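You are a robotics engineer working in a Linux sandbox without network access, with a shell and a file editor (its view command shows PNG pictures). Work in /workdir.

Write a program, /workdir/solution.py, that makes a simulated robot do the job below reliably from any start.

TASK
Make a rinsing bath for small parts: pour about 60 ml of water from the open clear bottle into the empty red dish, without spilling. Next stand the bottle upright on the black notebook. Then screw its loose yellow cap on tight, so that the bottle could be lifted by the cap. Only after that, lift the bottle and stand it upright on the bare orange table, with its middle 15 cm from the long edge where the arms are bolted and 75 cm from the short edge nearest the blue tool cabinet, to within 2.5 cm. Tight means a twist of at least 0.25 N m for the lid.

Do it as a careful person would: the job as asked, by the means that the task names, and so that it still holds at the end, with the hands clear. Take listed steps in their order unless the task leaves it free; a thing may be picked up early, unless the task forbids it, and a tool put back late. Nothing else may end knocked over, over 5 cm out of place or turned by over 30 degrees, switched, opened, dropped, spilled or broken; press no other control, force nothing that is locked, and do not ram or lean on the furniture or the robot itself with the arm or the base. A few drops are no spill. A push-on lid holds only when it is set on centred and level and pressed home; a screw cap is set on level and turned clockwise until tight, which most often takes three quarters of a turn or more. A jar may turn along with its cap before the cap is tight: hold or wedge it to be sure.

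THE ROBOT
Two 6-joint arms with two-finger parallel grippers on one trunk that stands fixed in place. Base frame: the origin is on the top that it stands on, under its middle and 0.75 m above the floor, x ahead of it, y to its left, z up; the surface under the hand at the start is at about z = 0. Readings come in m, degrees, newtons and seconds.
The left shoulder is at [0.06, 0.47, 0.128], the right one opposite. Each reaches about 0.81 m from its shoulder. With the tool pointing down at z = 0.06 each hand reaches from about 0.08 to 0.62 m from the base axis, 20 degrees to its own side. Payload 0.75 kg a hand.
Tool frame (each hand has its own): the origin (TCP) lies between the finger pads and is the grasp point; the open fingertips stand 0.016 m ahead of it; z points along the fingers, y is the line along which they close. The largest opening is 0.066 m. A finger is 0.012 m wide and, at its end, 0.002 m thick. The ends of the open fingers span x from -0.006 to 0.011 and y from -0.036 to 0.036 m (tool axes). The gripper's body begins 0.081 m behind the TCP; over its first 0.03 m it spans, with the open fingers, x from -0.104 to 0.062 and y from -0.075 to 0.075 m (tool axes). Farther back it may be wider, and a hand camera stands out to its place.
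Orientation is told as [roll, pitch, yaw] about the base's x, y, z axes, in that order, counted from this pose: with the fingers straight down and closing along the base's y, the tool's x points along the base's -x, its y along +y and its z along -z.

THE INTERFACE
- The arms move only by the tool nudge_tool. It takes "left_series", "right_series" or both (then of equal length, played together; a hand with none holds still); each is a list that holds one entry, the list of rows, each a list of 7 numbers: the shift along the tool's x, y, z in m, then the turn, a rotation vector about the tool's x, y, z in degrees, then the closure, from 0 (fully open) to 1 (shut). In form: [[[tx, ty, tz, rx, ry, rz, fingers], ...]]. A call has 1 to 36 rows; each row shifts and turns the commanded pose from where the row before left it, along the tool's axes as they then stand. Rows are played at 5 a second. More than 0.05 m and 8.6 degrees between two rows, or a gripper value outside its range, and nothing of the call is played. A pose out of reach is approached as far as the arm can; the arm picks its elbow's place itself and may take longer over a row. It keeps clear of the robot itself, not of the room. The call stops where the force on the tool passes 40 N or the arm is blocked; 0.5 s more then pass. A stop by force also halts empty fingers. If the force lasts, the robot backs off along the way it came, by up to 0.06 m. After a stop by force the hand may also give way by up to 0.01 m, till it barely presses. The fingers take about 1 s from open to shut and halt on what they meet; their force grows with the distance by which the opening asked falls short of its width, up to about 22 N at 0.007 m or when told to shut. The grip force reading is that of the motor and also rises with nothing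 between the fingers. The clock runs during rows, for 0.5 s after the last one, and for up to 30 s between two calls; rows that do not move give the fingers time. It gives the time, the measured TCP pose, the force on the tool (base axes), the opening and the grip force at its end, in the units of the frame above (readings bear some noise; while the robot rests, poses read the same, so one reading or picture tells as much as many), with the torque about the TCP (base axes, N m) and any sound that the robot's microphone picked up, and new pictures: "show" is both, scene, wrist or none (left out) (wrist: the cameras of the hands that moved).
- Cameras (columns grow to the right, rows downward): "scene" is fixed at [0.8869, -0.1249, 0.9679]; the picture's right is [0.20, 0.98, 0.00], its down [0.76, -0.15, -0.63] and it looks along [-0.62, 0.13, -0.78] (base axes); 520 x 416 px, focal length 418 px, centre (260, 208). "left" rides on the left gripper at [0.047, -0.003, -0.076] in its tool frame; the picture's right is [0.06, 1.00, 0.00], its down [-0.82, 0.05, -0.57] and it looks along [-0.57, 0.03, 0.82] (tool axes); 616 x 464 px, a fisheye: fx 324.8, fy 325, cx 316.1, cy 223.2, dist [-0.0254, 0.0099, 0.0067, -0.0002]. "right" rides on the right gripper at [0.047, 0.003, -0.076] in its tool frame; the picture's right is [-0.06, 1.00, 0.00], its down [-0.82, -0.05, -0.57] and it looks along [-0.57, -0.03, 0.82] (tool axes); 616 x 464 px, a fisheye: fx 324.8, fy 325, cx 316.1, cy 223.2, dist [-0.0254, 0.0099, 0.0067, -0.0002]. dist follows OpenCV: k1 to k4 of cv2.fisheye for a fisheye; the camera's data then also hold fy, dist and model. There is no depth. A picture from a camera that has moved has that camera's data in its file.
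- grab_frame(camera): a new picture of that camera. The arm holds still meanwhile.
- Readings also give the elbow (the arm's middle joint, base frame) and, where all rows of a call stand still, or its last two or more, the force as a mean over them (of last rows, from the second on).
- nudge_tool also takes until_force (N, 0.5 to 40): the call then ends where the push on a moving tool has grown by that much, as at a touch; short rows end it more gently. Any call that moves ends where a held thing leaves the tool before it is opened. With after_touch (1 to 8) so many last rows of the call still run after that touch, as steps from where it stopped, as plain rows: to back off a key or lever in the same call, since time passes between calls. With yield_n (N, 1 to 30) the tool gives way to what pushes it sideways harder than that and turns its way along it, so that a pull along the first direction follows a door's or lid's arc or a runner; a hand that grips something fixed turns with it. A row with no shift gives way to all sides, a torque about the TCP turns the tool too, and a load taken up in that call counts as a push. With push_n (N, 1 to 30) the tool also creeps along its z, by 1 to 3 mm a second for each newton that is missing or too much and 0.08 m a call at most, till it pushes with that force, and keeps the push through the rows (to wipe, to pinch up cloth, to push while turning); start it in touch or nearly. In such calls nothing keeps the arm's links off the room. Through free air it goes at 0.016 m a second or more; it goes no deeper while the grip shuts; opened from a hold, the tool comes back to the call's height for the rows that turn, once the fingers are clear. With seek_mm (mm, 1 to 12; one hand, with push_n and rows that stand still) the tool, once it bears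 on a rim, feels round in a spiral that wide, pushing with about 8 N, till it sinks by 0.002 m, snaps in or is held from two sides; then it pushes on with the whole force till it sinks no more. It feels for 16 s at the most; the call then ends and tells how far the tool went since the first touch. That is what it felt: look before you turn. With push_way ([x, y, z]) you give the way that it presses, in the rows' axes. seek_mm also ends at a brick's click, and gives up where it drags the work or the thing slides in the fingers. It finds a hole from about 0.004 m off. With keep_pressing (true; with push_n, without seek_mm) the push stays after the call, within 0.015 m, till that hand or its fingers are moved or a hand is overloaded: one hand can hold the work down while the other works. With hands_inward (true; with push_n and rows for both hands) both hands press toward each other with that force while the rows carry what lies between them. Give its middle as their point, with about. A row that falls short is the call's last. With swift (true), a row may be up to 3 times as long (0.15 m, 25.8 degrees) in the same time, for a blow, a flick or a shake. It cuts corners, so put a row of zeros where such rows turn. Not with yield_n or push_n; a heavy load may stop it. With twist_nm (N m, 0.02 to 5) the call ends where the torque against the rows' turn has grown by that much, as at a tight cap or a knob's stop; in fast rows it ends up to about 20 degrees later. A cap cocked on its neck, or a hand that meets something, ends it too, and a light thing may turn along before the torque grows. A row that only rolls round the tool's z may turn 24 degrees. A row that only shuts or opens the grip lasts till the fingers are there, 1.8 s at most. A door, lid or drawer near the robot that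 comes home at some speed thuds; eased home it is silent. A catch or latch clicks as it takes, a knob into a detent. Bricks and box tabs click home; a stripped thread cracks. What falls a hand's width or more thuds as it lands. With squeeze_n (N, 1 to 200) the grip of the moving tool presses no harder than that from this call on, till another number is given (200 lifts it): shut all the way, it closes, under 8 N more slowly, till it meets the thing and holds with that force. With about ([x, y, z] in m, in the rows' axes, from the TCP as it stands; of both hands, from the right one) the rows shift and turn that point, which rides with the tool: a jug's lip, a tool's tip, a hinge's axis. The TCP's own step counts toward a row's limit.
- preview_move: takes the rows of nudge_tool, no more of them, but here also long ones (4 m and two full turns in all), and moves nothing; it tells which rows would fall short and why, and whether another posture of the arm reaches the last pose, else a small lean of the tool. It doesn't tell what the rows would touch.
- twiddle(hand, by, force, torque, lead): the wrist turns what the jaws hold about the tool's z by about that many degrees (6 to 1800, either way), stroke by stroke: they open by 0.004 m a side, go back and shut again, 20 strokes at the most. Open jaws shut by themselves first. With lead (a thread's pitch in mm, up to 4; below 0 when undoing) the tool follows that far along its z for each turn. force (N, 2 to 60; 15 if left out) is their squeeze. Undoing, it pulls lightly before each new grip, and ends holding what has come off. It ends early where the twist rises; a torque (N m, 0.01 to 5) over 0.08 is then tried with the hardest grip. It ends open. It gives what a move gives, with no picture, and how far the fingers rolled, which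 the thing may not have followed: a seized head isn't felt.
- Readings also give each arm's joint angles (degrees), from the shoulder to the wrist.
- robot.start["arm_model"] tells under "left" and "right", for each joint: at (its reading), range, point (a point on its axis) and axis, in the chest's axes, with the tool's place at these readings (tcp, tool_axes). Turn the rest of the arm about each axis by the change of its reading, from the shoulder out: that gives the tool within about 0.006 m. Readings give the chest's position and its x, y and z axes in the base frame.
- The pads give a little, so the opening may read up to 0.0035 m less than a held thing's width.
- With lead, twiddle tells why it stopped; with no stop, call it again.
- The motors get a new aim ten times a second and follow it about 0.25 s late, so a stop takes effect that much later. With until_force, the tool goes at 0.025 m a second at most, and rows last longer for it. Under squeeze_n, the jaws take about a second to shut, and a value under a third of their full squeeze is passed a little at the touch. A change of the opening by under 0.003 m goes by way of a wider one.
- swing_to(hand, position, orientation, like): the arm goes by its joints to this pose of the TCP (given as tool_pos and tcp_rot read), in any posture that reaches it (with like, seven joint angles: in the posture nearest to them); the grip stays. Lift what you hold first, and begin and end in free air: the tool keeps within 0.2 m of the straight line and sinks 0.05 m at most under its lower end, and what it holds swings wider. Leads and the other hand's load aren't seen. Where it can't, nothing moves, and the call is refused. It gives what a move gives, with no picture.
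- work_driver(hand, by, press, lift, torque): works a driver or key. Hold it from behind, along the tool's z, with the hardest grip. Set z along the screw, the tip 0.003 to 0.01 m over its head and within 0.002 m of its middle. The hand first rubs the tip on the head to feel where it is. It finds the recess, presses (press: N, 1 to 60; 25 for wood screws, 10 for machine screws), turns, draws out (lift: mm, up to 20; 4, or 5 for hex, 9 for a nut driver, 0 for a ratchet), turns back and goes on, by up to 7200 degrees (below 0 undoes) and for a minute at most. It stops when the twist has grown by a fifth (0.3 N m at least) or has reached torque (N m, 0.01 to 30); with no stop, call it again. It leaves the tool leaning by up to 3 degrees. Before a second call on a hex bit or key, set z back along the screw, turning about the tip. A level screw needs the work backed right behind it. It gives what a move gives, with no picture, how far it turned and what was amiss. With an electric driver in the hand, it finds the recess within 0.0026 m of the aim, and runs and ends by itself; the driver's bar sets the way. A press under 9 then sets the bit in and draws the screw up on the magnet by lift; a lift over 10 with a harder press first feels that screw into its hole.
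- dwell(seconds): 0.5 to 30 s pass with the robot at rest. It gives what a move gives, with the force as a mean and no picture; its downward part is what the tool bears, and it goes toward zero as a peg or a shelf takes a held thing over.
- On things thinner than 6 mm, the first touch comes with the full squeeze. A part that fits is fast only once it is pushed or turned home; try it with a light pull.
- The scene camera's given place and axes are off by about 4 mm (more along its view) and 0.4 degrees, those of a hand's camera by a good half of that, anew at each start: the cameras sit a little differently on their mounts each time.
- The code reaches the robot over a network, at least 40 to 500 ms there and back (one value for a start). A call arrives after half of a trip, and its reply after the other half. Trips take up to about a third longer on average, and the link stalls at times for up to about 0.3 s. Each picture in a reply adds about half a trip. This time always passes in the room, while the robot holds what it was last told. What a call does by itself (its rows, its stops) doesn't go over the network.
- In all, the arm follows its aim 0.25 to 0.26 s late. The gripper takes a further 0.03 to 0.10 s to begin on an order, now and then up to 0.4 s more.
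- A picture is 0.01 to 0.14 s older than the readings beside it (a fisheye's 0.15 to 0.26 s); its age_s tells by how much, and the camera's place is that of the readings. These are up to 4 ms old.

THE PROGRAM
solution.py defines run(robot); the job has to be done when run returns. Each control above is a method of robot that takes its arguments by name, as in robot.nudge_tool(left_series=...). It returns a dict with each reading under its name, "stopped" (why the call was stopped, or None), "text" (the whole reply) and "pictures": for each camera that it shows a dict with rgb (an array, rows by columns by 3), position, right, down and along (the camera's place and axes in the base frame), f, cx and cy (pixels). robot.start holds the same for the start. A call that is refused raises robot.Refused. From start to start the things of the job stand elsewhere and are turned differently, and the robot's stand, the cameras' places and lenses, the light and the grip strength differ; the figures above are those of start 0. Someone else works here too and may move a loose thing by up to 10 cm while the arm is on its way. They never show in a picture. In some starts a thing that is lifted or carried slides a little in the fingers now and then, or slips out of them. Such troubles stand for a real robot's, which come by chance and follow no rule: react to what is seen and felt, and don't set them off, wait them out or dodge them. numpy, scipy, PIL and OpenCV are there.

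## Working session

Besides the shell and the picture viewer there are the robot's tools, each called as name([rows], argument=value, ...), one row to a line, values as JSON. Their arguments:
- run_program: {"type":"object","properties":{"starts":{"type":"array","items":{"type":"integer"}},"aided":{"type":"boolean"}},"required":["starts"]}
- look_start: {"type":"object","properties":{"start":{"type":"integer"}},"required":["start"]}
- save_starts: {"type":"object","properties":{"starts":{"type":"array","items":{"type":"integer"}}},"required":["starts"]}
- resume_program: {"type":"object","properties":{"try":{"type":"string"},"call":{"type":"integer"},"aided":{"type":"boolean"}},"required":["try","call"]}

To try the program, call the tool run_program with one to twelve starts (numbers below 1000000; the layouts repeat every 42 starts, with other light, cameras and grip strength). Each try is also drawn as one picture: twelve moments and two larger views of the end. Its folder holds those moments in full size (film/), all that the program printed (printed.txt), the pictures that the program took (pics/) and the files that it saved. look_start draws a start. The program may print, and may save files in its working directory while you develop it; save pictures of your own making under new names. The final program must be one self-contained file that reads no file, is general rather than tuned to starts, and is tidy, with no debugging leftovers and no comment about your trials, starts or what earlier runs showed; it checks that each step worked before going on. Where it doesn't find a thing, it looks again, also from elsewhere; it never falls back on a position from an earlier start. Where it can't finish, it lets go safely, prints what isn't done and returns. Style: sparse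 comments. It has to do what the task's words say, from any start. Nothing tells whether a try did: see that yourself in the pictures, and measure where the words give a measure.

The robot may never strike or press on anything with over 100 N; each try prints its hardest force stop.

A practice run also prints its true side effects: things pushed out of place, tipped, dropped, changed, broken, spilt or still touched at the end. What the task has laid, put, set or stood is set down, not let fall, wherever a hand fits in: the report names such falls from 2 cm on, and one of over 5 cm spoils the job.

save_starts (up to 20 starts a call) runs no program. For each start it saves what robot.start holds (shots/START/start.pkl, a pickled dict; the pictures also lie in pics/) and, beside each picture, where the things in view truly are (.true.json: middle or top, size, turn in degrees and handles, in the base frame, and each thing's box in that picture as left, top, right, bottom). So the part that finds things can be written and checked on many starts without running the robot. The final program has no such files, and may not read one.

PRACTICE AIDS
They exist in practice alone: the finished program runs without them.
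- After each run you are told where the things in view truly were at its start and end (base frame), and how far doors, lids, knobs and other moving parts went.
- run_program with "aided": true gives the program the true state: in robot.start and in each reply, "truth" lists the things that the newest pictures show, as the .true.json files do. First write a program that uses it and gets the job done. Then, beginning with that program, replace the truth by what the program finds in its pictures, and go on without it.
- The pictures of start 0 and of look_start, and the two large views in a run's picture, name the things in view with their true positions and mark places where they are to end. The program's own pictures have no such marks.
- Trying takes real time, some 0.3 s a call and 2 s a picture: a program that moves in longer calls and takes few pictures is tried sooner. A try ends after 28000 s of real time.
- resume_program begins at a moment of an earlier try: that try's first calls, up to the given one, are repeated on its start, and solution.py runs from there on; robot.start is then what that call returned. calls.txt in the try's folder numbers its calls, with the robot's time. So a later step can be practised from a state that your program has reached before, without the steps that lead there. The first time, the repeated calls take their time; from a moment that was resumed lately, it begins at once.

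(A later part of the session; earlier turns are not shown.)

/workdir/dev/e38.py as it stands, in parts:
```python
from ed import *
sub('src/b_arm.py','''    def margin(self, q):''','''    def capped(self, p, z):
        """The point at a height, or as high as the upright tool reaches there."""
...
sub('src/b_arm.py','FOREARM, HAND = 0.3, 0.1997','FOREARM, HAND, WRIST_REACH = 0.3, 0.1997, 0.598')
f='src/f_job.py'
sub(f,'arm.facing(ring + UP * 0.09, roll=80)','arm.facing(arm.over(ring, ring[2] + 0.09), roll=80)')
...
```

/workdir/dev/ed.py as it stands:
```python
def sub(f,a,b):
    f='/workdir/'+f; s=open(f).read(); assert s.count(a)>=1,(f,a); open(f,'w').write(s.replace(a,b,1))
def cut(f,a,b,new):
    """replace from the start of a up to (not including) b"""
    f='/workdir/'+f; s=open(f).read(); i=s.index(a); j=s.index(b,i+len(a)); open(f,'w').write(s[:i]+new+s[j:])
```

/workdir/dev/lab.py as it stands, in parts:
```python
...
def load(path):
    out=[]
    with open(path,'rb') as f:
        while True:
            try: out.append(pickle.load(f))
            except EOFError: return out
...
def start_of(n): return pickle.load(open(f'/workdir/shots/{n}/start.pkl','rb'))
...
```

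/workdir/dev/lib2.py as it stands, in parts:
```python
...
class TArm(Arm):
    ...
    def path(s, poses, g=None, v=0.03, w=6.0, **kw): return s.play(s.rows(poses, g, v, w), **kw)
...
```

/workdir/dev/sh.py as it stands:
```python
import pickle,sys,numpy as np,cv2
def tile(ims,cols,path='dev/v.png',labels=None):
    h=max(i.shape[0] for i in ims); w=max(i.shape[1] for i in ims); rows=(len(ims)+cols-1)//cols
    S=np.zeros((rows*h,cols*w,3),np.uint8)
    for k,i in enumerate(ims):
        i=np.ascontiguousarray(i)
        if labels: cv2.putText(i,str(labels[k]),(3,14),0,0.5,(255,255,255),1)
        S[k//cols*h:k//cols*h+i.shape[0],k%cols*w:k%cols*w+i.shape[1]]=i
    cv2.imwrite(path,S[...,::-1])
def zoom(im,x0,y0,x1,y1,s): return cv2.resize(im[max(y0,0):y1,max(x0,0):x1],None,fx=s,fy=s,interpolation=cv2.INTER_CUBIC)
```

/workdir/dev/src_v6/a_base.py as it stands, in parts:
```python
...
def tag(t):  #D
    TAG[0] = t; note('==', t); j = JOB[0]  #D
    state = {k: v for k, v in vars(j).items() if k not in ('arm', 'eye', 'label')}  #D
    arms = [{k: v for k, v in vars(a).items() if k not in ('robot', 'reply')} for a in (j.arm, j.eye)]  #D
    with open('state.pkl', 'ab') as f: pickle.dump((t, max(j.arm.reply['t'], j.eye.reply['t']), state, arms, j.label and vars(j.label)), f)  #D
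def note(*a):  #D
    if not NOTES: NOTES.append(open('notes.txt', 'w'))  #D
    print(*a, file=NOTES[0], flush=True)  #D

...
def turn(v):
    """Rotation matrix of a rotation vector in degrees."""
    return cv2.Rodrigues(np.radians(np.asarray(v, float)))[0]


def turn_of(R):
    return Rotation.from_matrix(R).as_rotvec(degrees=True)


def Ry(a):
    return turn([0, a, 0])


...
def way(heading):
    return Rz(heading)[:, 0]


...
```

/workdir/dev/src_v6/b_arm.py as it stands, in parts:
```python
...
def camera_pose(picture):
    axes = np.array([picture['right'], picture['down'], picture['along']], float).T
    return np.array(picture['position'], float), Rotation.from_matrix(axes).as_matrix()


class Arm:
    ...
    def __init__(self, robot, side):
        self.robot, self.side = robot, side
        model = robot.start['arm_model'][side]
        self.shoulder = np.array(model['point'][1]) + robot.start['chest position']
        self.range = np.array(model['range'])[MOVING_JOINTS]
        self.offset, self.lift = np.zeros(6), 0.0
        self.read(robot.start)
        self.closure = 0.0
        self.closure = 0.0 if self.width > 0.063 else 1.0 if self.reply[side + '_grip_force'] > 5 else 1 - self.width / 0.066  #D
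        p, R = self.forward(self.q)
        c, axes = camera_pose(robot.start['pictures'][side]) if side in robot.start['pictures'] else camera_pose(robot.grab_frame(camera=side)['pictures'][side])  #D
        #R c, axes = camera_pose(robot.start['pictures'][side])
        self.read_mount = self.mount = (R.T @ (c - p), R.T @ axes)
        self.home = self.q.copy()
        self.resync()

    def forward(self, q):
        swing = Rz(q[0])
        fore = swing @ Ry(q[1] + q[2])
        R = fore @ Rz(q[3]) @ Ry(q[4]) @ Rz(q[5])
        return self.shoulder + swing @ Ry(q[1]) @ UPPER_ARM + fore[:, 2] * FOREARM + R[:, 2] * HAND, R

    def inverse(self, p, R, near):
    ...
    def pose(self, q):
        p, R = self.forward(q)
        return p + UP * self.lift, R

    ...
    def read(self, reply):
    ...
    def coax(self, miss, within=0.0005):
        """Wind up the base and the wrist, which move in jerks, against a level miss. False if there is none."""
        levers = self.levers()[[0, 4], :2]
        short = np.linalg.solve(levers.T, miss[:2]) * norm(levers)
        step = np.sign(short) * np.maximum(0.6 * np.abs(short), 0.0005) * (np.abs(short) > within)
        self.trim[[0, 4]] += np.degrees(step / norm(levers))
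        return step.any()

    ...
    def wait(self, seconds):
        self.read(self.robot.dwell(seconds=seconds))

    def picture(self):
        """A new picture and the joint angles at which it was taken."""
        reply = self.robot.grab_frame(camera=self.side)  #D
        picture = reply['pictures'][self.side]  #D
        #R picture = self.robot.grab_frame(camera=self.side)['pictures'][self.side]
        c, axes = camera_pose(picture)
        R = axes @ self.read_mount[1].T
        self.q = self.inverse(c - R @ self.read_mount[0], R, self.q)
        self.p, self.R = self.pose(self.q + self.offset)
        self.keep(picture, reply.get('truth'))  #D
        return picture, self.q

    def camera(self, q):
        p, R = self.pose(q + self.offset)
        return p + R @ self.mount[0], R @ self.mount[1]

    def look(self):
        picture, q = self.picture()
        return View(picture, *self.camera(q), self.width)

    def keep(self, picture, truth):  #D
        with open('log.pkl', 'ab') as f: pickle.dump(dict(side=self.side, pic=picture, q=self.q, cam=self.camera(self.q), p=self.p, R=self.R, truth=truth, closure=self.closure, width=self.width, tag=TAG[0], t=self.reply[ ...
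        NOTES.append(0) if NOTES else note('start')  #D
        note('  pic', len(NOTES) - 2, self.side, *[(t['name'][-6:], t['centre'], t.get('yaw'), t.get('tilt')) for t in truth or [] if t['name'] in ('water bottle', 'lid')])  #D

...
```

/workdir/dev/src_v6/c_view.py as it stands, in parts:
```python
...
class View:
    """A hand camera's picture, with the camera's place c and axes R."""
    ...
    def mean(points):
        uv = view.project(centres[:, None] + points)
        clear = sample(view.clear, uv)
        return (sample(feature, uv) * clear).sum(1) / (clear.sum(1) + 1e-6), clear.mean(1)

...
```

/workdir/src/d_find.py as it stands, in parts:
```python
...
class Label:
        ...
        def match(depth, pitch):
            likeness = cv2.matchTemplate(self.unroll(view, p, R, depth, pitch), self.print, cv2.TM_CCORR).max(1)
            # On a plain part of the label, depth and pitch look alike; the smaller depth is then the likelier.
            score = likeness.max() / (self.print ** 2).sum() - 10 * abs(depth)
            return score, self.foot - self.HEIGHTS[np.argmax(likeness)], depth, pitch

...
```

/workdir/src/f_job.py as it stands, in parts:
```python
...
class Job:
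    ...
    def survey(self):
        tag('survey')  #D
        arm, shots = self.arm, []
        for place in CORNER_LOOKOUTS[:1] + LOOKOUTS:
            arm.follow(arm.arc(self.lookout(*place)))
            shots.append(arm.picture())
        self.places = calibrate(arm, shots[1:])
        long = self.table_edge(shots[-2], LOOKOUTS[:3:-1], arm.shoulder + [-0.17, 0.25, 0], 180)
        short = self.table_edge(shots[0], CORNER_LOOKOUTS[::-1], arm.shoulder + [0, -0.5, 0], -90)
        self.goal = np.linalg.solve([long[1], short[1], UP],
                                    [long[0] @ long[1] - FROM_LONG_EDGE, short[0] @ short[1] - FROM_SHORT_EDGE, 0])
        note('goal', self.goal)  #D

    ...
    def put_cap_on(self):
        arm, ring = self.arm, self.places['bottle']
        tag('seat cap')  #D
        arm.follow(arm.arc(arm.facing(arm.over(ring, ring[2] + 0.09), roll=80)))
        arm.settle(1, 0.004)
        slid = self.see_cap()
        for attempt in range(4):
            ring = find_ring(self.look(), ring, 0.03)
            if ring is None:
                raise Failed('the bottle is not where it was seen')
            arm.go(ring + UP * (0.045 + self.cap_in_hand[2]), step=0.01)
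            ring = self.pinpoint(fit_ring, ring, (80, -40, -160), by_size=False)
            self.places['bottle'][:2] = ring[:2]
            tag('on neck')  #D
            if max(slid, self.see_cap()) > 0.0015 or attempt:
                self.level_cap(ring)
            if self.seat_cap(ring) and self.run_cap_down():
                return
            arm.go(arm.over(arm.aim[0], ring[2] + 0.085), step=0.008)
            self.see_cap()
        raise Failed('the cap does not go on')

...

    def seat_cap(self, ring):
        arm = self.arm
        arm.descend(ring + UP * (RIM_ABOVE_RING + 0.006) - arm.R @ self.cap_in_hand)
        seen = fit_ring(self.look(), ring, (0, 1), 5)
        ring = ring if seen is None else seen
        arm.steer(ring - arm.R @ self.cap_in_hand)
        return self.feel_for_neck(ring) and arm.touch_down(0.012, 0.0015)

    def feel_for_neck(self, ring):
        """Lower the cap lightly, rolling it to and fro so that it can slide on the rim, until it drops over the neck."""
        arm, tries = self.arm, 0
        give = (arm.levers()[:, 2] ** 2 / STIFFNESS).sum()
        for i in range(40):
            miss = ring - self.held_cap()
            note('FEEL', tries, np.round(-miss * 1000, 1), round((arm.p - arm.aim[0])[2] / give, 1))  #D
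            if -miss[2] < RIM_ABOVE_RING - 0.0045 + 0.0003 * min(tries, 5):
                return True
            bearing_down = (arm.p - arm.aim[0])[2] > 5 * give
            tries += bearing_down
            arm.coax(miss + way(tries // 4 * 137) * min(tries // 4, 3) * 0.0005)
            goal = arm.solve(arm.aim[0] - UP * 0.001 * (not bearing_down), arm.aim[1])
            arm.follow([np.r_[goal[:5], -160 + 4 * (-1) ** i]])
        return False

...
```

```bash
cd /workdir; cat start0/pics/000_right.json; echo; ls runs/047_start235/pics | head -5; cat runs/047_start235/pics/$(ls runs/047_start235/pics | grep json | head -3 | tail -1); python - <<'E'
import pickle
s=pickle.load(open('/workdir/shots/0/start.pkl','rb'))
print({k:v for k,v in s.items() if k not in('pictures','arm_model','text')})
print({k:v for k,v in s['pictures']['right'].items() if k!='rgb'})
E
```

```text
{"position": [0.2261, -0.4213, 0.3983], "right": [0.0597, 0.9982, -0.0032], "down": [0.8188, -0.0471, 0.5722], "along": [0.5711, -0.0367, -0.8201], "f": 324.8, "cx": 316.1, "cy": 223.2, "fy": 325.0, "dist": [-0.0254, 0.0099, 0.0067, -0.0002], "model": "fisheye", "age_s": 0.179}
000_left.json
000_left.png
000_right.json
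000_right.png
000_scene.json
{"position": [0.1372, -0.0823, 1.5715], "right": [-0.0002, -0.9992, 0.04], "down": [-1.0, -0.0001, -0.0083], "along": [0.0083, -0.04, -0.9992], "f": 571.5, "cx": 260.0, "cy": 208.0, "age_s": 0.021}{'stopped': None, 't': 0.0, 'left_tool_pos': [0.3005, 0.47, 0.3264], 'left_tcp_rot': [0.1, 0.3, -0.1], 'left_ft_force': [-0.2, -0.1, -0.5], 'left_ft_torque': [-0.02, 0.07, 0.0], 'left_width': 0.0658, 'left_grip_force': 0.0, 'left_joint angles': [0.1, -19.3, 0.0, 90.8, -0.2, 108.9, -0.1], 'left_elbow': [0.0163, 0.4675, 0.4297], 'right_tool_pos': [0.2731, -0.4249, 0.3216], 'right_tcp_rot': [-0.2, 0.2, 0.0], 'right_ft_force': [0.5, 0.0, -0.2], 'right_ft_torque': [0.01, -0.02, 0.03], 'right_width': 0.0659, 'right_grip_force': 0.1, 'right_joint angles': [12.1, -23.7, 0.0, 95.3, -0.1, 108.7, 12.0], 'right_elbow': [-0.0045, -0.4842, 0.4269], 'chest position': [0.0, 0.0001, 0.128], 'chest axes': [[1.0, 0.0, 0.0], [0.0, 1.0, 0.0], [0.0, 0.0, 1.0]]}
{'position': array([ 0.2261, -0.4213,  0.3983]), 'right': array([ 0.0597,  0.9982, -0.0032]), 'down': array([ 0.8188, -0.0471,  0.5722]), 'along': array([ 0.5711, -0.0367, -0.8201]), 'f': 324.8, 'cx': 316.1, 'cy': 223.2, 'fy': 325.0, 'dist': array([-0.0254,  0.0099,  0.0067, -0.0002]), 'model': 'fisheye', 'age_s': 0.179}
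```

```bash
cd /workdir; cat > dev/pdiff2.py <<'E'
from lab import *
import re
d='runs/'+sys.argv[1]
T=open(d+'/notes.txt').read().split('\n'); L=load(d+'/log.pkl'); last=None
for l in T:
    m=re.match(r'  \. \d+ r t \S+ p \[(.*?)\].* q \[(.*?)\]',l)
    if m: last=np.array(m.group(1).split(),float); q=np.array(m.group(2).split(),float)
    if l.startswith('  pic') and l.split()[2]=='right' and last is not None:
        e=L[int(l.split()[1])]
        print(l.split()[1],e['tag'][:12].ljust(12),'tool',((e['p']-last)@e['R']*1000).round(1),'base',((e['p']-last)*1000).round(1),'dq',(e['q']-q).round(1),'q',q.round())
        last=None
E
python dev/pdiff2.py 048_start235; python dev/pdiff2.py 047_start235 | sed -n 10,75p
```

```text
0              tool [  0.8  -2.9 -27.5] base [-0.1  2.8 27.5] dq [ 0.4  0.8 -6.3 -0.1  4.9  0.1] q [  31.    5.   78.    2.   98. -162.]
1              tool [ 0.6 -0.8 -1. ] base [0.4 0.9 1. ] dq [-0.1  0.2 -0.4  0.3  0.2 -0.4] q [  31.    5.   79.    2.   98. -161.]
2              tool [ 1.1  0.3 -0. ] base [ 1.1 -0.   0. ] dq [-0.2  0.  -0.1  0.2 -0.2  3.8] q [  31.    5.   79.    2.   98. -165.]
3              tool [ 2.5 -1.4 -1.9] base [2.  2.  1.9] dq [ 0.1  0.1 -0.4  0.1 -0.4 -0.3] q [  31.    5.   79.    2.   98. -165.]
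4              tool [ 0.9 -1.  -0.9] base [0.6 1.2 0.9] dq [ 0.1  0.1 -0.2  0.  -0.  -0.2] q [  31.    5.   79.    2.   97. -165.]
5              tool [ 0.8 -0.8 -1.2] base [0.6 1.  1.2] dq [-0.1  0.1 -0.4  0.2  0.1 -0.3] q [  31.    5.   80.    2.   97. -164.]
6              tool [ 2.1 -0.5  0.2] base [ 1.9  1.  -0.2] dq [ 0.   0.3 -0.4  0.1 -0.   0.4] q [  31.    5.   80.    2.   96. -165.]
7              tool [ 1.3 -0.4  0.2] base [ 1.1  0.7 -0.2] dq [-0.1  0.1 -0.1  0.2 -0.2 -0.4] q [  31.    5.   80.    2.   96. -164.]
8              tool [ 1.5 -0.7  0.5] base [ 1.3  1.  -0.4] dq [ 0.1  0.2 -0.3 -0.1 -0.1  0.2] q [  31.    4.   81.    2.   96. -165.]
9              tool [ 1.4 -0.6  0.2] base [ 1.2  0.9 -0.2] dq [-0.2  0.1 -0.   0.3 -0.3 -0.4] q [  31.    4.   81.    2.   96. -164.]
10              tool [ 1.  -0.8  0.4] base [ 0.8  1.  -0.4] dq [ 0.1  0.1 -0.1 -0.1 -0.3  0.2] q [  31.    4.   81.    2.   96. -165.]
11              tool [ 0.7 -1.6  0.5] base [ 0.2  1.7 -0.5] dq [ 0.1  0.   0.   0.3 -0.3 -0.3] q [  31.    4.   81.    2.   96. -165.]
12              tool [ 0.7 -1.2  0.3] base [ 0.4  1.3 -0.3] dq [ 0.1  0.1  0.1  0.  -0.4 -0.6] q [  31.    4.   81.    2.   96. -164.]
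13              tool [0.9 0.1 0.5] base [ 0.9  0.2 -0.5] dq [-0.1  0.1  0.1  0.2 -0.2  0.1] q [  31.    4.   81.    2.   96. -165.]
14              tool [0.4 0.1 0.5] base [ 0.4  0.  -0.5] dq [ 0.   0.1  0.   0.  -0.1 -0. ] q [  31.    4.   81.    2.   95. -165.]
15              tool [ 2.4 -1.2  0.2] base [ 2.1  1.7 -0.1] dq [-0.1  0.  -0.   0.2 -0.8 -0.2] q [  31.    4.   81.    2.   96. -165.]
16              tool [ 2.6 -1.1  0.7] base [ 2.3  1.8 -0.6] dq [-0.   0.   0.1  0.1 -0.8 -0.1] q [  31.    4.   81.    2.   96. -165.]
17              tool [-0.2 -0.7  0.5] base [-0.3  0.7 -0.5] dq [ 0.   0.   0.1  0.1 -0.1 -0. ] q [  31.    4.   81.    2.   96. -165.]
18              tool [ 0.7 -2.4  0.4] base [ 0.1  2.6 -0.3] dq [ 0.2  0.   0.   0.1 -0.3 -0.5] q [  31.    4.   81.    2.   96. -164.]
19              tool [0.4 1.7 0.4] base [ 0.8 -1.6 -0.4] dq [-0.3  0.   0.   0.1 -0.   0.1] q [  31.    4.   81.    2.   95. -165.]
20              tool [1.6 0.1 0.4] base [ 1.6  0.3 -0.4] dq [-0.2  0.1  0.   0.1 -0.4 -0.4] q [  31.    4.   81.    2.   95. -165.]
9 locate dish  tool [ 0.9 -0.6  0.3] base [-0.1 -1.1 -0.1] dq [ 0.1 -0.2  0.2 -0.3  0.  -0.1] q [ 52. -18.  89.   2. 121.  -1.]
11 locate bottl tool [ 0.4 -0.3 -0.1] base [ 0.3 -0.4  0.2] dq [ 0.1 -0.1  0.  -0.3  0.  -0.2] q [ 89.  -2.  74.   2. 121.  -1.]
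12 take bottle  tool [-0.1 -1.2  1.1] base [ 0.3  1.6 -0.2] dq [ 0.4  0.1 -0.   0.2 -0.5  0.1] q [  27.  -25.  141.   69.   93. -120.]
13 take bottle  tool [-0.6 -0.9  0.7] base [0.2 1.2 0.3] dq [ 0.3  0.  -0.2 -0.1 -0.5  0.2] q [  49.  -24.  141.   78.   74. -114.]
14 take bottle  tool [-0.1 -1.1  0.9] base [ 0.3  1.3 -0.2] dq [ 0.3 -0.  -0.1  0.3 -0.3  0. ] q [  49.    2.  153.   93.   70. -154.]
15 take bottle  tool [-0.4 -0.8  0.7] base [0.1 1.2 0.1] dq [ 0.3 -0.  -0.2  0.  -0.3  0.1] q [  49.   -5.  153.   89.   69. -145.]
16 take bottle  tool [-0.4 -0.7  0.4] base [0.2 0.8 0.2] dq [ 0.2 -0.1 -0.1  0.  -0.3  0. ] q [  50.  -18.  147.   82.   71. -125.]
18 pour         tool [0.  0.1 1.2] base [-0.4  0.4 -1.1] dq [ 0.2 -0.2  0.4 -0.1 -0.5  0.1] q [  -2.   -6.  117.   25.   87. -128.]
19 recover      tool [-0.4 -0.9  0.6] base [0.5 1.1 0.2] dq [ 0.1  0.  -0.   0.2 -0.1  0. ] q [ -16.   10.  113.   48.  114. -142.]
20 recover      tool [-0.4 -0.8  0.8] base [0.1 1.1 0.1] dq [ 0.3  0.  -0.1  0.1 -0.4  0. ] q [  50.  -19.  147.   82.   71. -124.]
21 recover      tool [-0.  -1.3  0.7] base [ 0.6  1.3 -0.2] dq [ 0.2  0.1 -0.2  0.2 -0.4  0. ] q [  49.   -9.  152.   89.   69. -141.]
22 locate noteb tool [-0.4 -0.7 -0.1] base [ 0.7 -0.4  0.1] dq [ 0.   0.  -0.  -0.3 -0.   0.1] q [ 31. -11.  83.   3. 107.  -1.]
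23 locate dish  tool [ 0.4  0.2 -0.1] base [-0.4 -0.1  0.1] dq [ 0.1 -0.   0.  -0.2  0.  -0. ] q [ 44.  -8.  81.   3. 120.  -1.]
24 locate dish  tool [ 1.5 -0.3  1.2] base [-0.9 -1.5 -0.9] dq [ 0.1 -0.3  0.5 -0.3 -0.1 -0.1] q [ 52. -18.  91.   3. 121.  -1.]
26 locate bottl tool [0.5 0.1 0.3] base [-0.1 -0.6 -0.2] dq [ 0.1 -0.1  0.2 -0.3 -0.1 -0.2] q [ 88.  -2.  74.   2. 121.  -0.]
27 take bottle  tool [-0.3 -0.6  0.6] base [0.  0.9 0.1] dq [ 0.2 -0.1 -0.1  0.1 -0.3  0.1] q [  26.  -25.  142.   69.   93. -121.]
28 take bottle  tool [-0.2 -1.   0.7] base [ 0.3  1.2 -0. ] dq [ 0.3  0.  -0.1  0.  -0.4 -0. ] q [  48.  -24.  141.   78.   75. -114.]
29 take bottle  tool [-0.5 -1.2  1. ] base [0.3 1.6 0.1] dq [ 0.3 -0.  -0.1  0.2 -0.3  0.1] q [  48.    2.  153.   93.   70. -154.]
30 take bottle  tool [-0.3 -1.2  0.6] base [0.5 1.2 0.1] dq [ 0.2  0.1 -0.2  0.1 -0.2  0. ] q [  48.   -4.  153.   89.   69. -145.]
31 take bottle  tool [-0.6 -0.7  0.3] base [0.3 0.8 0.4] dq [ 0.1 -0.1 -0.1  0.  -0.4  0.1] q [  49.  -18.  148.   81.   71. -125.]
34 pour         tool [ 0.9 -1.6 -0.3] base [1.8 0.2 0.3] dq [-0.  -0.1 -0.1  0.  -0.5 -0.2] q [   9.  -22.  133.    6.   73. -120.]
36 pour         tool [ 1.4 -1.7 -1.5] base [ 2.1 -0.1  1.5] dq [-0.5 -0.1 -0.3  0.3 -0.1 -0.6] q [  14.  -23.  136.    1.   68. -114.]
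38 pour         tool [ 1.2 -2.5 -1.2] base [2.6 0.6 1.3] dq [-0.2 -0.  -0.3  0.1 -0.3 -0.1] q [  15.  -23.  136.   -1.   67. -112.]
40 pour         tool [ 1.4 -1.9 -1.4] base [2.3 0.1 1.5] dq [-0.1  0.  -0.3  0.  -0.2 -0.1] q [  16.  -23.  137.   -2.   66. -110.]
42 pour         tool [ 1.5 -1.9 -1. ] base [2.4 0.  1.2] dq [-0.2  0.1 -0.3  0.1 -0.2 -0.1] q [  18.  -23.  138.   -4.   65. -108.]
44 pour         tool [ 1.6 -2.2 -1.1] base [2.6 0.2 1.3] dq [-0.5  0.1 -0.4  0.3 -0.3 -0.4] q [  19.  -24.  138.   -5.   65. -107.]
46 pour         tool [-0.3 -1.   0.5] base [0.5 1.  0.1] dq [ 0.  -0.1  0.   0.3 -0.2  0.1] q [ -18.    5.  119.   39.  117. -150.]
47 notebook     tool [-0.4 -0.5  1.2] base [ 1.1  0.9 -0.1] dq [ 0.4 -0.  -0.   0.3 -0.6 -0. ] q [ -11.  -14.  142.   85.   67. -126.]
49 notebook     tool [-0.1 -0.2  1.3] base [ 0.7  1.  -0.4] dq [ 0.3  0.2 -0.1  0.4 -0.2 -0.1] q [ -10.   -9.  145.   89.   65. -133.]
50 recover      tool [-0.5 -0.7  0.8] base [1.  0.5 0.1] dq [ 0.2  0.  -0.1  0.2 -0.3  0. ] q [ -11.  -14.  143.   84.   66. -123.]
51 recover      tool [-0.3 -1.4  1.1] base [ 0.4  1.7 -0.2] dq [ 0.2  0.2 -0.1  0.4 -0.4 -0.4] q [  49.  -20.  147.   80.   70. -122.]
52 recover      tool [-0.1 -0.8  0.6] base [ 0.3  1.  -0.1] dq [ 0.3 -0.  -0.   0.2 -0.3  0. ] q [  49.   -9.  152.   88.   68. -140.]
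53 locate noteb tool [-0.1 -1.1 -0.4] base [ 0.6 -0.9  0.4] dq [-0.   0.  -0.1 -0.2  0.  -0. ] q [ 23.  -6.  77.   3. 117.  -1.]
54 locate noteb tool [ 0.1 -0.1  0.3] base [-0.  -0.1 -0.3] dq [ 0.1 -0.1  0.2 -0.1 -0.1 -0.1] q [ 30. -10.  82.   2. 108.  -0.]
56 locate bottl tool [ 0.2 -0.2  0.1] base [ 0.2 -0.3 -0.1] dq [ 0.2  0.   0.  -0.4  0.1 -0.1] q [ 87.  -2.  74.   2. 122.   0.]
57 take bottle  tool [-0.2 -0.9  0.9] base [ 0.1  1.3 -0.1] dq [ 0.3 -0.  -0.1  0.1 -0.4  0. ] q [  26.  -24.  142.   70.   92. -120.]
58 take bottle  tool [-0.2 -0.9  0.9] base [ 0.2  1.3 -0.1] dq [ 0.3  0.1 -0.   0.  -0.6 -0. ] q [  48.  -24.  140.   78.   74. -114.]
59 take bottle  tool [-0.3 -1.   0.9] base [ 0.2  1.3 -0. ] dq [ 0.3 -0.  -0.1  0.3 -0.2 -0. ] q [  48.    2.  152.   93.   70. -154.]
60 take bottle  tool [-0.4 -1.   0.4] base [0.5 1.  0.2] dq [ 0.2 -0.1 -0.2  0.1 -0.3  0. ] q [  48.   -4.  152.   89.   70. -145.]
61 take bottle  tool [-0.4 -0.6  0.8] base [-0.   1.1  0.1] dq [ 0.3 -0.  -0.1  0.1 -0.5  0.1] q [  48.  -18.  147.   82.   72. -125.]
62 notebook     tool [-0.6 -1.1  1.1] base [1.4 0.8 0.1] dq [ 0.2  0.1 -0.1  0.2 -0.3  0. ] q [   3.   -7.  136.   89.   63. -125.]
64 notebook     tool [-1.6 -2.   1.7] base [2.6 1.4 0.9] dq [ 0.4  0.2 -0.4  0.3 -0.3 -0.1] q [   3.   -1.  137.   94.   62. -133.]
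65 locate noteb tool [ 0.  -0.3 -0.4] base [ 0.1 -0.3  0.4] dq [ 0.3 -0.  -0.1 -0.4  0.   0.1] q [ 31. -10.  81.   2. 107.   0.]
66 locate bottl tool [ 0.2 -0.3  0.1] base [ 0.  -0.4 -0.2] dq [ 0.  -0.4  0.4 -0.2 -0.5  0.2] q [ 31. -23.  96.   2.  84.   0.]
67 locate noteb tool [-0.2 -0.4  0.2] base [ 0.3 -0.2 -0.2] dq [-0.   0.1 -0.1 -0.2  0.2 -0. ] q [ 31. -10.  82.   2. 106.   0.]
68 locate bottl tool [-0.1 -0.   0.2] base [ 0.1  0.  -0.1] dq [ 0.1 -0.1  0.2 -0.2 -0.2  0.2] q [ 32. -25.  98.   1.  81.   0.]
69 locate cap   tool [ 0.7 -0.1  0.3] base [ 0.1 -0.7 -0.2] dq [ 0.3  0.1  0.1 -0.3  0.2 -0.1] q [ 96. -16.  88.   1. 120.   0.]
70 take cap     tool [ 0.4 -1.1  0.2] base [ 1.1 -0.1 -0.1] dq [-0.   0.  -0.  -0.4  0.1  0.2] q [108.  -7. 131.   2.  59.  -1.]
72 locate noteb tool [ 0.  -1.8 -0.2] base [ 0.9 -1.6  0.2] dq [-0.3 -0.1  0.  -0.2 -0.  -0.1] q [ 32. -11.  83.   3. 106.  -1.]
73 locate bottl tool [-0.5 -0.4  0.5] base [ 0.8  0.  -0.2] dq [ 0.  -0.   0.1 -0.2 -0.2  0. ] q [ 32. -26. 100.   2.  81.  -1.]
74 locate cap   tool [ 0.6 -0.3  0.1] base [ 0.5 -0.5 -0. ] dq [ 0.1  0.   0.  -0.3  0.1 -0.1] q [108.  -8.  81.   2. 120.  -2.]
75 locate cap   tool [ 0.6 -1.   0.5] base [ 1.1 -0.6 -0.3] dq [ 0.  -0.1  0.2 -0.3  0.   0.2] q [ 97. -15.  88.   2. 120.  -1.]
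76 take cap     tool [ 0.5 -0.9  1. ] base [ 1.  -0.4 -1. ] dq [-0.  -0.   0.2 -0.3 -0.2  0.1] q [ 96. -17. 140.   2.  60.  -1.]
77 take cap     tool [-0.1 -0.3  0. ] base [ 0.2 -0.3 -0. ] dq [ 0.   0.   0.  -0.1  0.1  0.1] q [ 96. -17. 140.   2.  59.  69.]
78 take cap     tool [ 1.  -0.6  0.1] base [ 1.1  0.3 -0.1] dq [-0.  -0.1  0.1 -0.3 -0.1 -0. ] q [ 96. -17. 140.   2.  59. -71.]
79 take cap     tool [ 0.2 -1.2  0.1] base [ 1.2 -0.1 -0.1] dq [-0.  -0.   0.1 -0.4  0.   0.3] q [ 96. -17. 140.   2.  59.  -2.]
80 take cap     tool [ 0.2 -1.   0.1] base [ 1.1 -0.  -0.1] dq [-0.   0.   0.  -0.3  0.1  0.2] q [ 96. -11. 145.   2.  48.  -1.]
81 take cap     tool [ 0.7 -1.3  0.4] base [ 1.3 -0.5 -0.4] dq [-0.1 -0.   0.1 -0.4 -0.   0.2] q [ 95.  -9. 145.   2.  46.  -2.]
82 take cap     tool [ 0.  -1.2  0.3] base [ 1.2  0.1 -0.3] dq [-0.1  0.1  0.1 -0.4 -0.1  0.3] q [ 95.  -9. 145.   2.  46.  -1.]
83 take cap     tool [ 0.4 -0.8  0.3] base [ 0.8 -0.3 -0.3] dq [ 0.1 -0.   0.1 -0.4 -0.   0.3] q [ 95.  -9. 146.   2.  46.  -1.]
84 take cap     tool [ 0.3 -1.  -0. ] base [ 1.  -0.2  0. ] dq [-0.  -0.1  0.1 -0.3  0.   0.2] q [ 96.  -9. 146.   2.  45.  -1.]
85 take cap     tool [ 0.5 -0.9 -0.6] base [ 1.  -0.4  0.6] dq [ 0.  -0.2  0.1 -0.4  0.2  0.3] q [ 96. -13. 144.   2.  52.  -2.]
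86 seat cap     tool [0.2 0.5 0.1] base [ 0.3  0.4 -0.1] dq [ 0.1  0.1 -0.1  0.   0.   0. ] q [ 31.   8.  63.   2. 111.  79.]
88 seat cap     tool [ 0.7 -0.3 -0.2] base [-0.7  0.4  0.2] dq [ 0.  -0.2  0.2  0.1 -0.2 -0. ] q [ 31.   6.  71.   2. 104.  79.]
89 seat cap     tool [ 0.  -0.5  0.1] base [ 0.5 -0.2 -0.1] dq [ 0.  -0.   0.1 -0.2 -0.2 -0.2] q [ 32.   6.  72.   2. 104. -41.]
90 seat cap     tool [ 1.  -0.8  0.2] base [ 0.8  1.  -0.2] dq [ 0.  -0.   0.   0.1 -0.5 -0.1] q [  32.    6.   72.    2.  104. -161.]
```

```bash
cd /workdir; cat > dev/mnt.py <<'E'
from lab import *
import os
M=[]
for n in sorted(int(x) for x in os.listdir('shots') if x.isdigit()):
    s=start_of(n); p=np.array(s['right_tool_pos']); R=Rotation.from_euler('xyz',s['right_tcp_rot'],degrees=True).as_matrix()@Ry(180)
    c,ax=camera_pose(s['pictures']['right']); M.append(np.r_[n,R.T@(c-p)*1000,turn_of(R.T@ax)])
M=np.array(M); print(M[:14].round(2)); print(M.mean(0).round(2),M.std(0).round(2),len(M))
E
python dev/mnt.py; python - <<'E'
import sys; sys.path.insert(0,'/workdir/dev')
from lab import *
for d in ['047_start235','047_start236','047_start237','045_start218','042_start116','046_start232','046_start223','042_start125','046_start216','042_start128','042_start104']:
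    S=load(f'/workdir/runs/{d}/state.pkl')[0]; m=S[3][0]['read_mount']; print(d,(m[0]*1000).round(2),turn_of(m[1]).round(2))
E
```

```text
[[  0.    47.27   3.33 -76.55 -26.89 -28.5   90.21]
 [  1.    47.17   2.3  -76.39 -26.9  -28.5   90.23]
 [  2.    47.4    2.65 -76.46 -26.96 -28.49  90.15]
 [  3.    46.9    3.31 -76.87 -26.8  -28.62  90.18]
 [  4.    46.74   2.63 -76.59 -26.95 -28.51  90.17]
 [  5.    47.22   2.56 -76.27 -26.84 -28.64  90.14]
 [  6.    47.     2.41 -76.46 -27.   -28.6   90.17]
 [  7.    46.48   2.74 -76.6  -26.79 -28.57  90.15]
 [  8.    46.56   2.71 -76.85 -26.87 -28.5   90.18]
 [  9.    46.33   2.83 -76.39 -26.97 -28.51  90.17]
 [ 10.    46.93   3.21 -76.37 -26.91 -28.52  90.09]
 [ 11.    47.2    3.3  -76.47 -26.92 -28.53  90.21]
 [ 12.    47.5    3.03 -76.26 -26.95 -28.56  90.12]
 [ 13.    47.41   2.45 -76.36 -26.91 -28.55  90.14]]
[ 22.5   46.96   2.86 -76.44 -26.88 -28.52  90.2 ] [13.28  0.32  0.33  0.19  0.06  0.06  0.05] 46
047_start235 [ 46.57   3.05 -76.7 ] [-27.08 -28.5   90.18]
047_start236 [ 47.24   2.47 -76.58] [-26.79 -28.44  90.14]
047_start237 [ 46.9    2.38 -76.56] [-27.01 -28.61  90.13]
045_start218 [ 47.16   2.35 -76.54] [-26.75 -28.55  90.14]
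042_start116 [ 47.59   2.98 -76.27] [-26.74 -28.42  90.2 ]
046_start232 [ 46.67   3.4  -76.76] [-26.9  -28.37  90.19]
046_start223 [ 46.87   2.63 -76.3 ] [-26.84 -28.61  90.29]
042_start125 [ 46.93   3.   -76.39] [-26.91 -28.52  90.21]
046_start216 [ 47.73   2.63 -76.63] [-26.86 -28.55  90.08]
042_start128 [ 47.63   2.66 -76.57] [-26.88 -28.55  90.29]
042_start104 [ 47.47   2.85 -76.35] [-26.96 -28.52  90.15]
```

```bash
cd /workdir; cp -r src dev/src_v7; cat > dev/e40.py <<'E'
import sys; sys.path.insert(0,'/workdir/dev')
from ed import *
f='src/b_arm.py'
cut(f,"        p, R = self.forward(self.q)\n        c, axes = camera_pose(robot.start","        self.home = self.q.copy()",
"""        self.mounts = []
        self.learn_mount(robot.start['pictures'][side] if side in robot.start['pictures'] else self.picture())  #D
        #R self.learn_mount(robot.start['pictures'][side])
""")
cut(f,"    def picture(self):","    def camera(self, q):",
'''    def picture(self):
        reply = self.robot.grab_frame(camera=self.side); self.truth = reply.get('truth')  #D
        return reply['pictures'][self.side]  #D
        #R return self.robot.grab_frame(camera=self.side)['pictures'][self.side]

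    def learn_mount(self, picture):
        """Average the camera's given place on the tool over pictures at rest, since each reading is a little off."""
        (p, R), (c, axes) = self.forward(self.q), camera_pose(picture)
        self.mounts.append(np.r_[R.T @ (c - p), turn_of(R.T @ axes)])
        mean = np.mean(self.mounts, 0)
        self.read_mount = self.mount = mean[:3], turn(mean[3:])

    def joints_at(self, picture, near):
        c, axes = camera_pose(picture)
        R = axes @ self.read_mount[1].T
        return self.inverse(c - R @ self.read_mount[0], R, near)

''')
cut(f,"        picture, q = self.picture()\n","    def keep(",
'''        picture = self.picture()
        self.q = self.joints_at(picture, self.q)
        self.p, self.R = self.pose(self.q + self.offset)
        self.keep(picture, self.truth)  #D
        return View(picture, *self.camera(self.q), self.width)

''')
f='src/f_job.py'
sub(f,"""            shots.append(arm.picture())
""","""            arm.wait(1.5)
            shots.append((arm.picture(), arm.q))
            arm.learn_mount(shots[-1][0])
            arm.keep(shots[-1][0], arm.truth)  #D
        shots = [(picture, arm.joints_at(picture, q)) for picture, q in shots]
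        note('MOUNT', (arm.read_mount[0] * 1000).round(2), turn_of(arm.read_mount[1]).round(2), (np.std(arm.mounts, 0)[:3] * 1000).round(2))  #D
""")
sub(f,"self.seat_cap(ring) and","self.seat_cap(ring, attempt) and")
sub(f,"def seat_cap(self, ring):","def seat_cap(self, ring, attempt):")
sub(f,"self.feel_for_neck(ring) and","self.feel_for_neck(ring, attempt) and")
sub(f,"def feel_for_neck(self, ring):","def feel_for_neck(self, ring, attempt):")
sub(f,"arm.coax(miss + way(tries // 4 * 137) * min(tries // 4, 3) * 0.0005)","arm.coax(miss + way(tries // 4 * 137 + attempt * 90) * min(tries // 4, 3 + attempt) * 0.0005)")
E
python dev/e40.py; sed -i "s/if k not in ('robot', 'reply')/if k not in ('robot', 'reply', 'truth')/" src/a_base.py; python dev/build.py; sed -n 15,36p src/b_arm.py
```

```text
1415 lines

class Arm:
    """Moves one arm by aims in joint space, corrected for its joint offsets and its sag."""

    def __init__(self, robot, side):
        self.robot, self.side = robot, side
        model = robot.start['arm_model'][side]
        self.shoulder = np.array(model['point'][1]) + robot.start['chest position']
        self.range = np.array(model['range'])[MOVING_JOINTS]
        self.offset, self.lift = np.zeros(6), 0.0
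        self.read(robot.start)
        self.closure = 0.0
        self.closure = 0.0 if self.width > 0.063 else 1.0 if self.reply[side + '_grip_force'] > 5 else 1 - self.width / 0.066  #D
        self.mounts = []
        self.learn_mount(robot.start['pictures'][side] if side in robot.start['pictures'] else self.picture())  #D
        #R self.learn_mount(robot.start['pictures'][side])
        self.home = self.q.copy()
        self.resync()

    def forward(self, q):
        swing = Rz(q[0])
        fore = swing @ Ry(q[1] + q[2])
```

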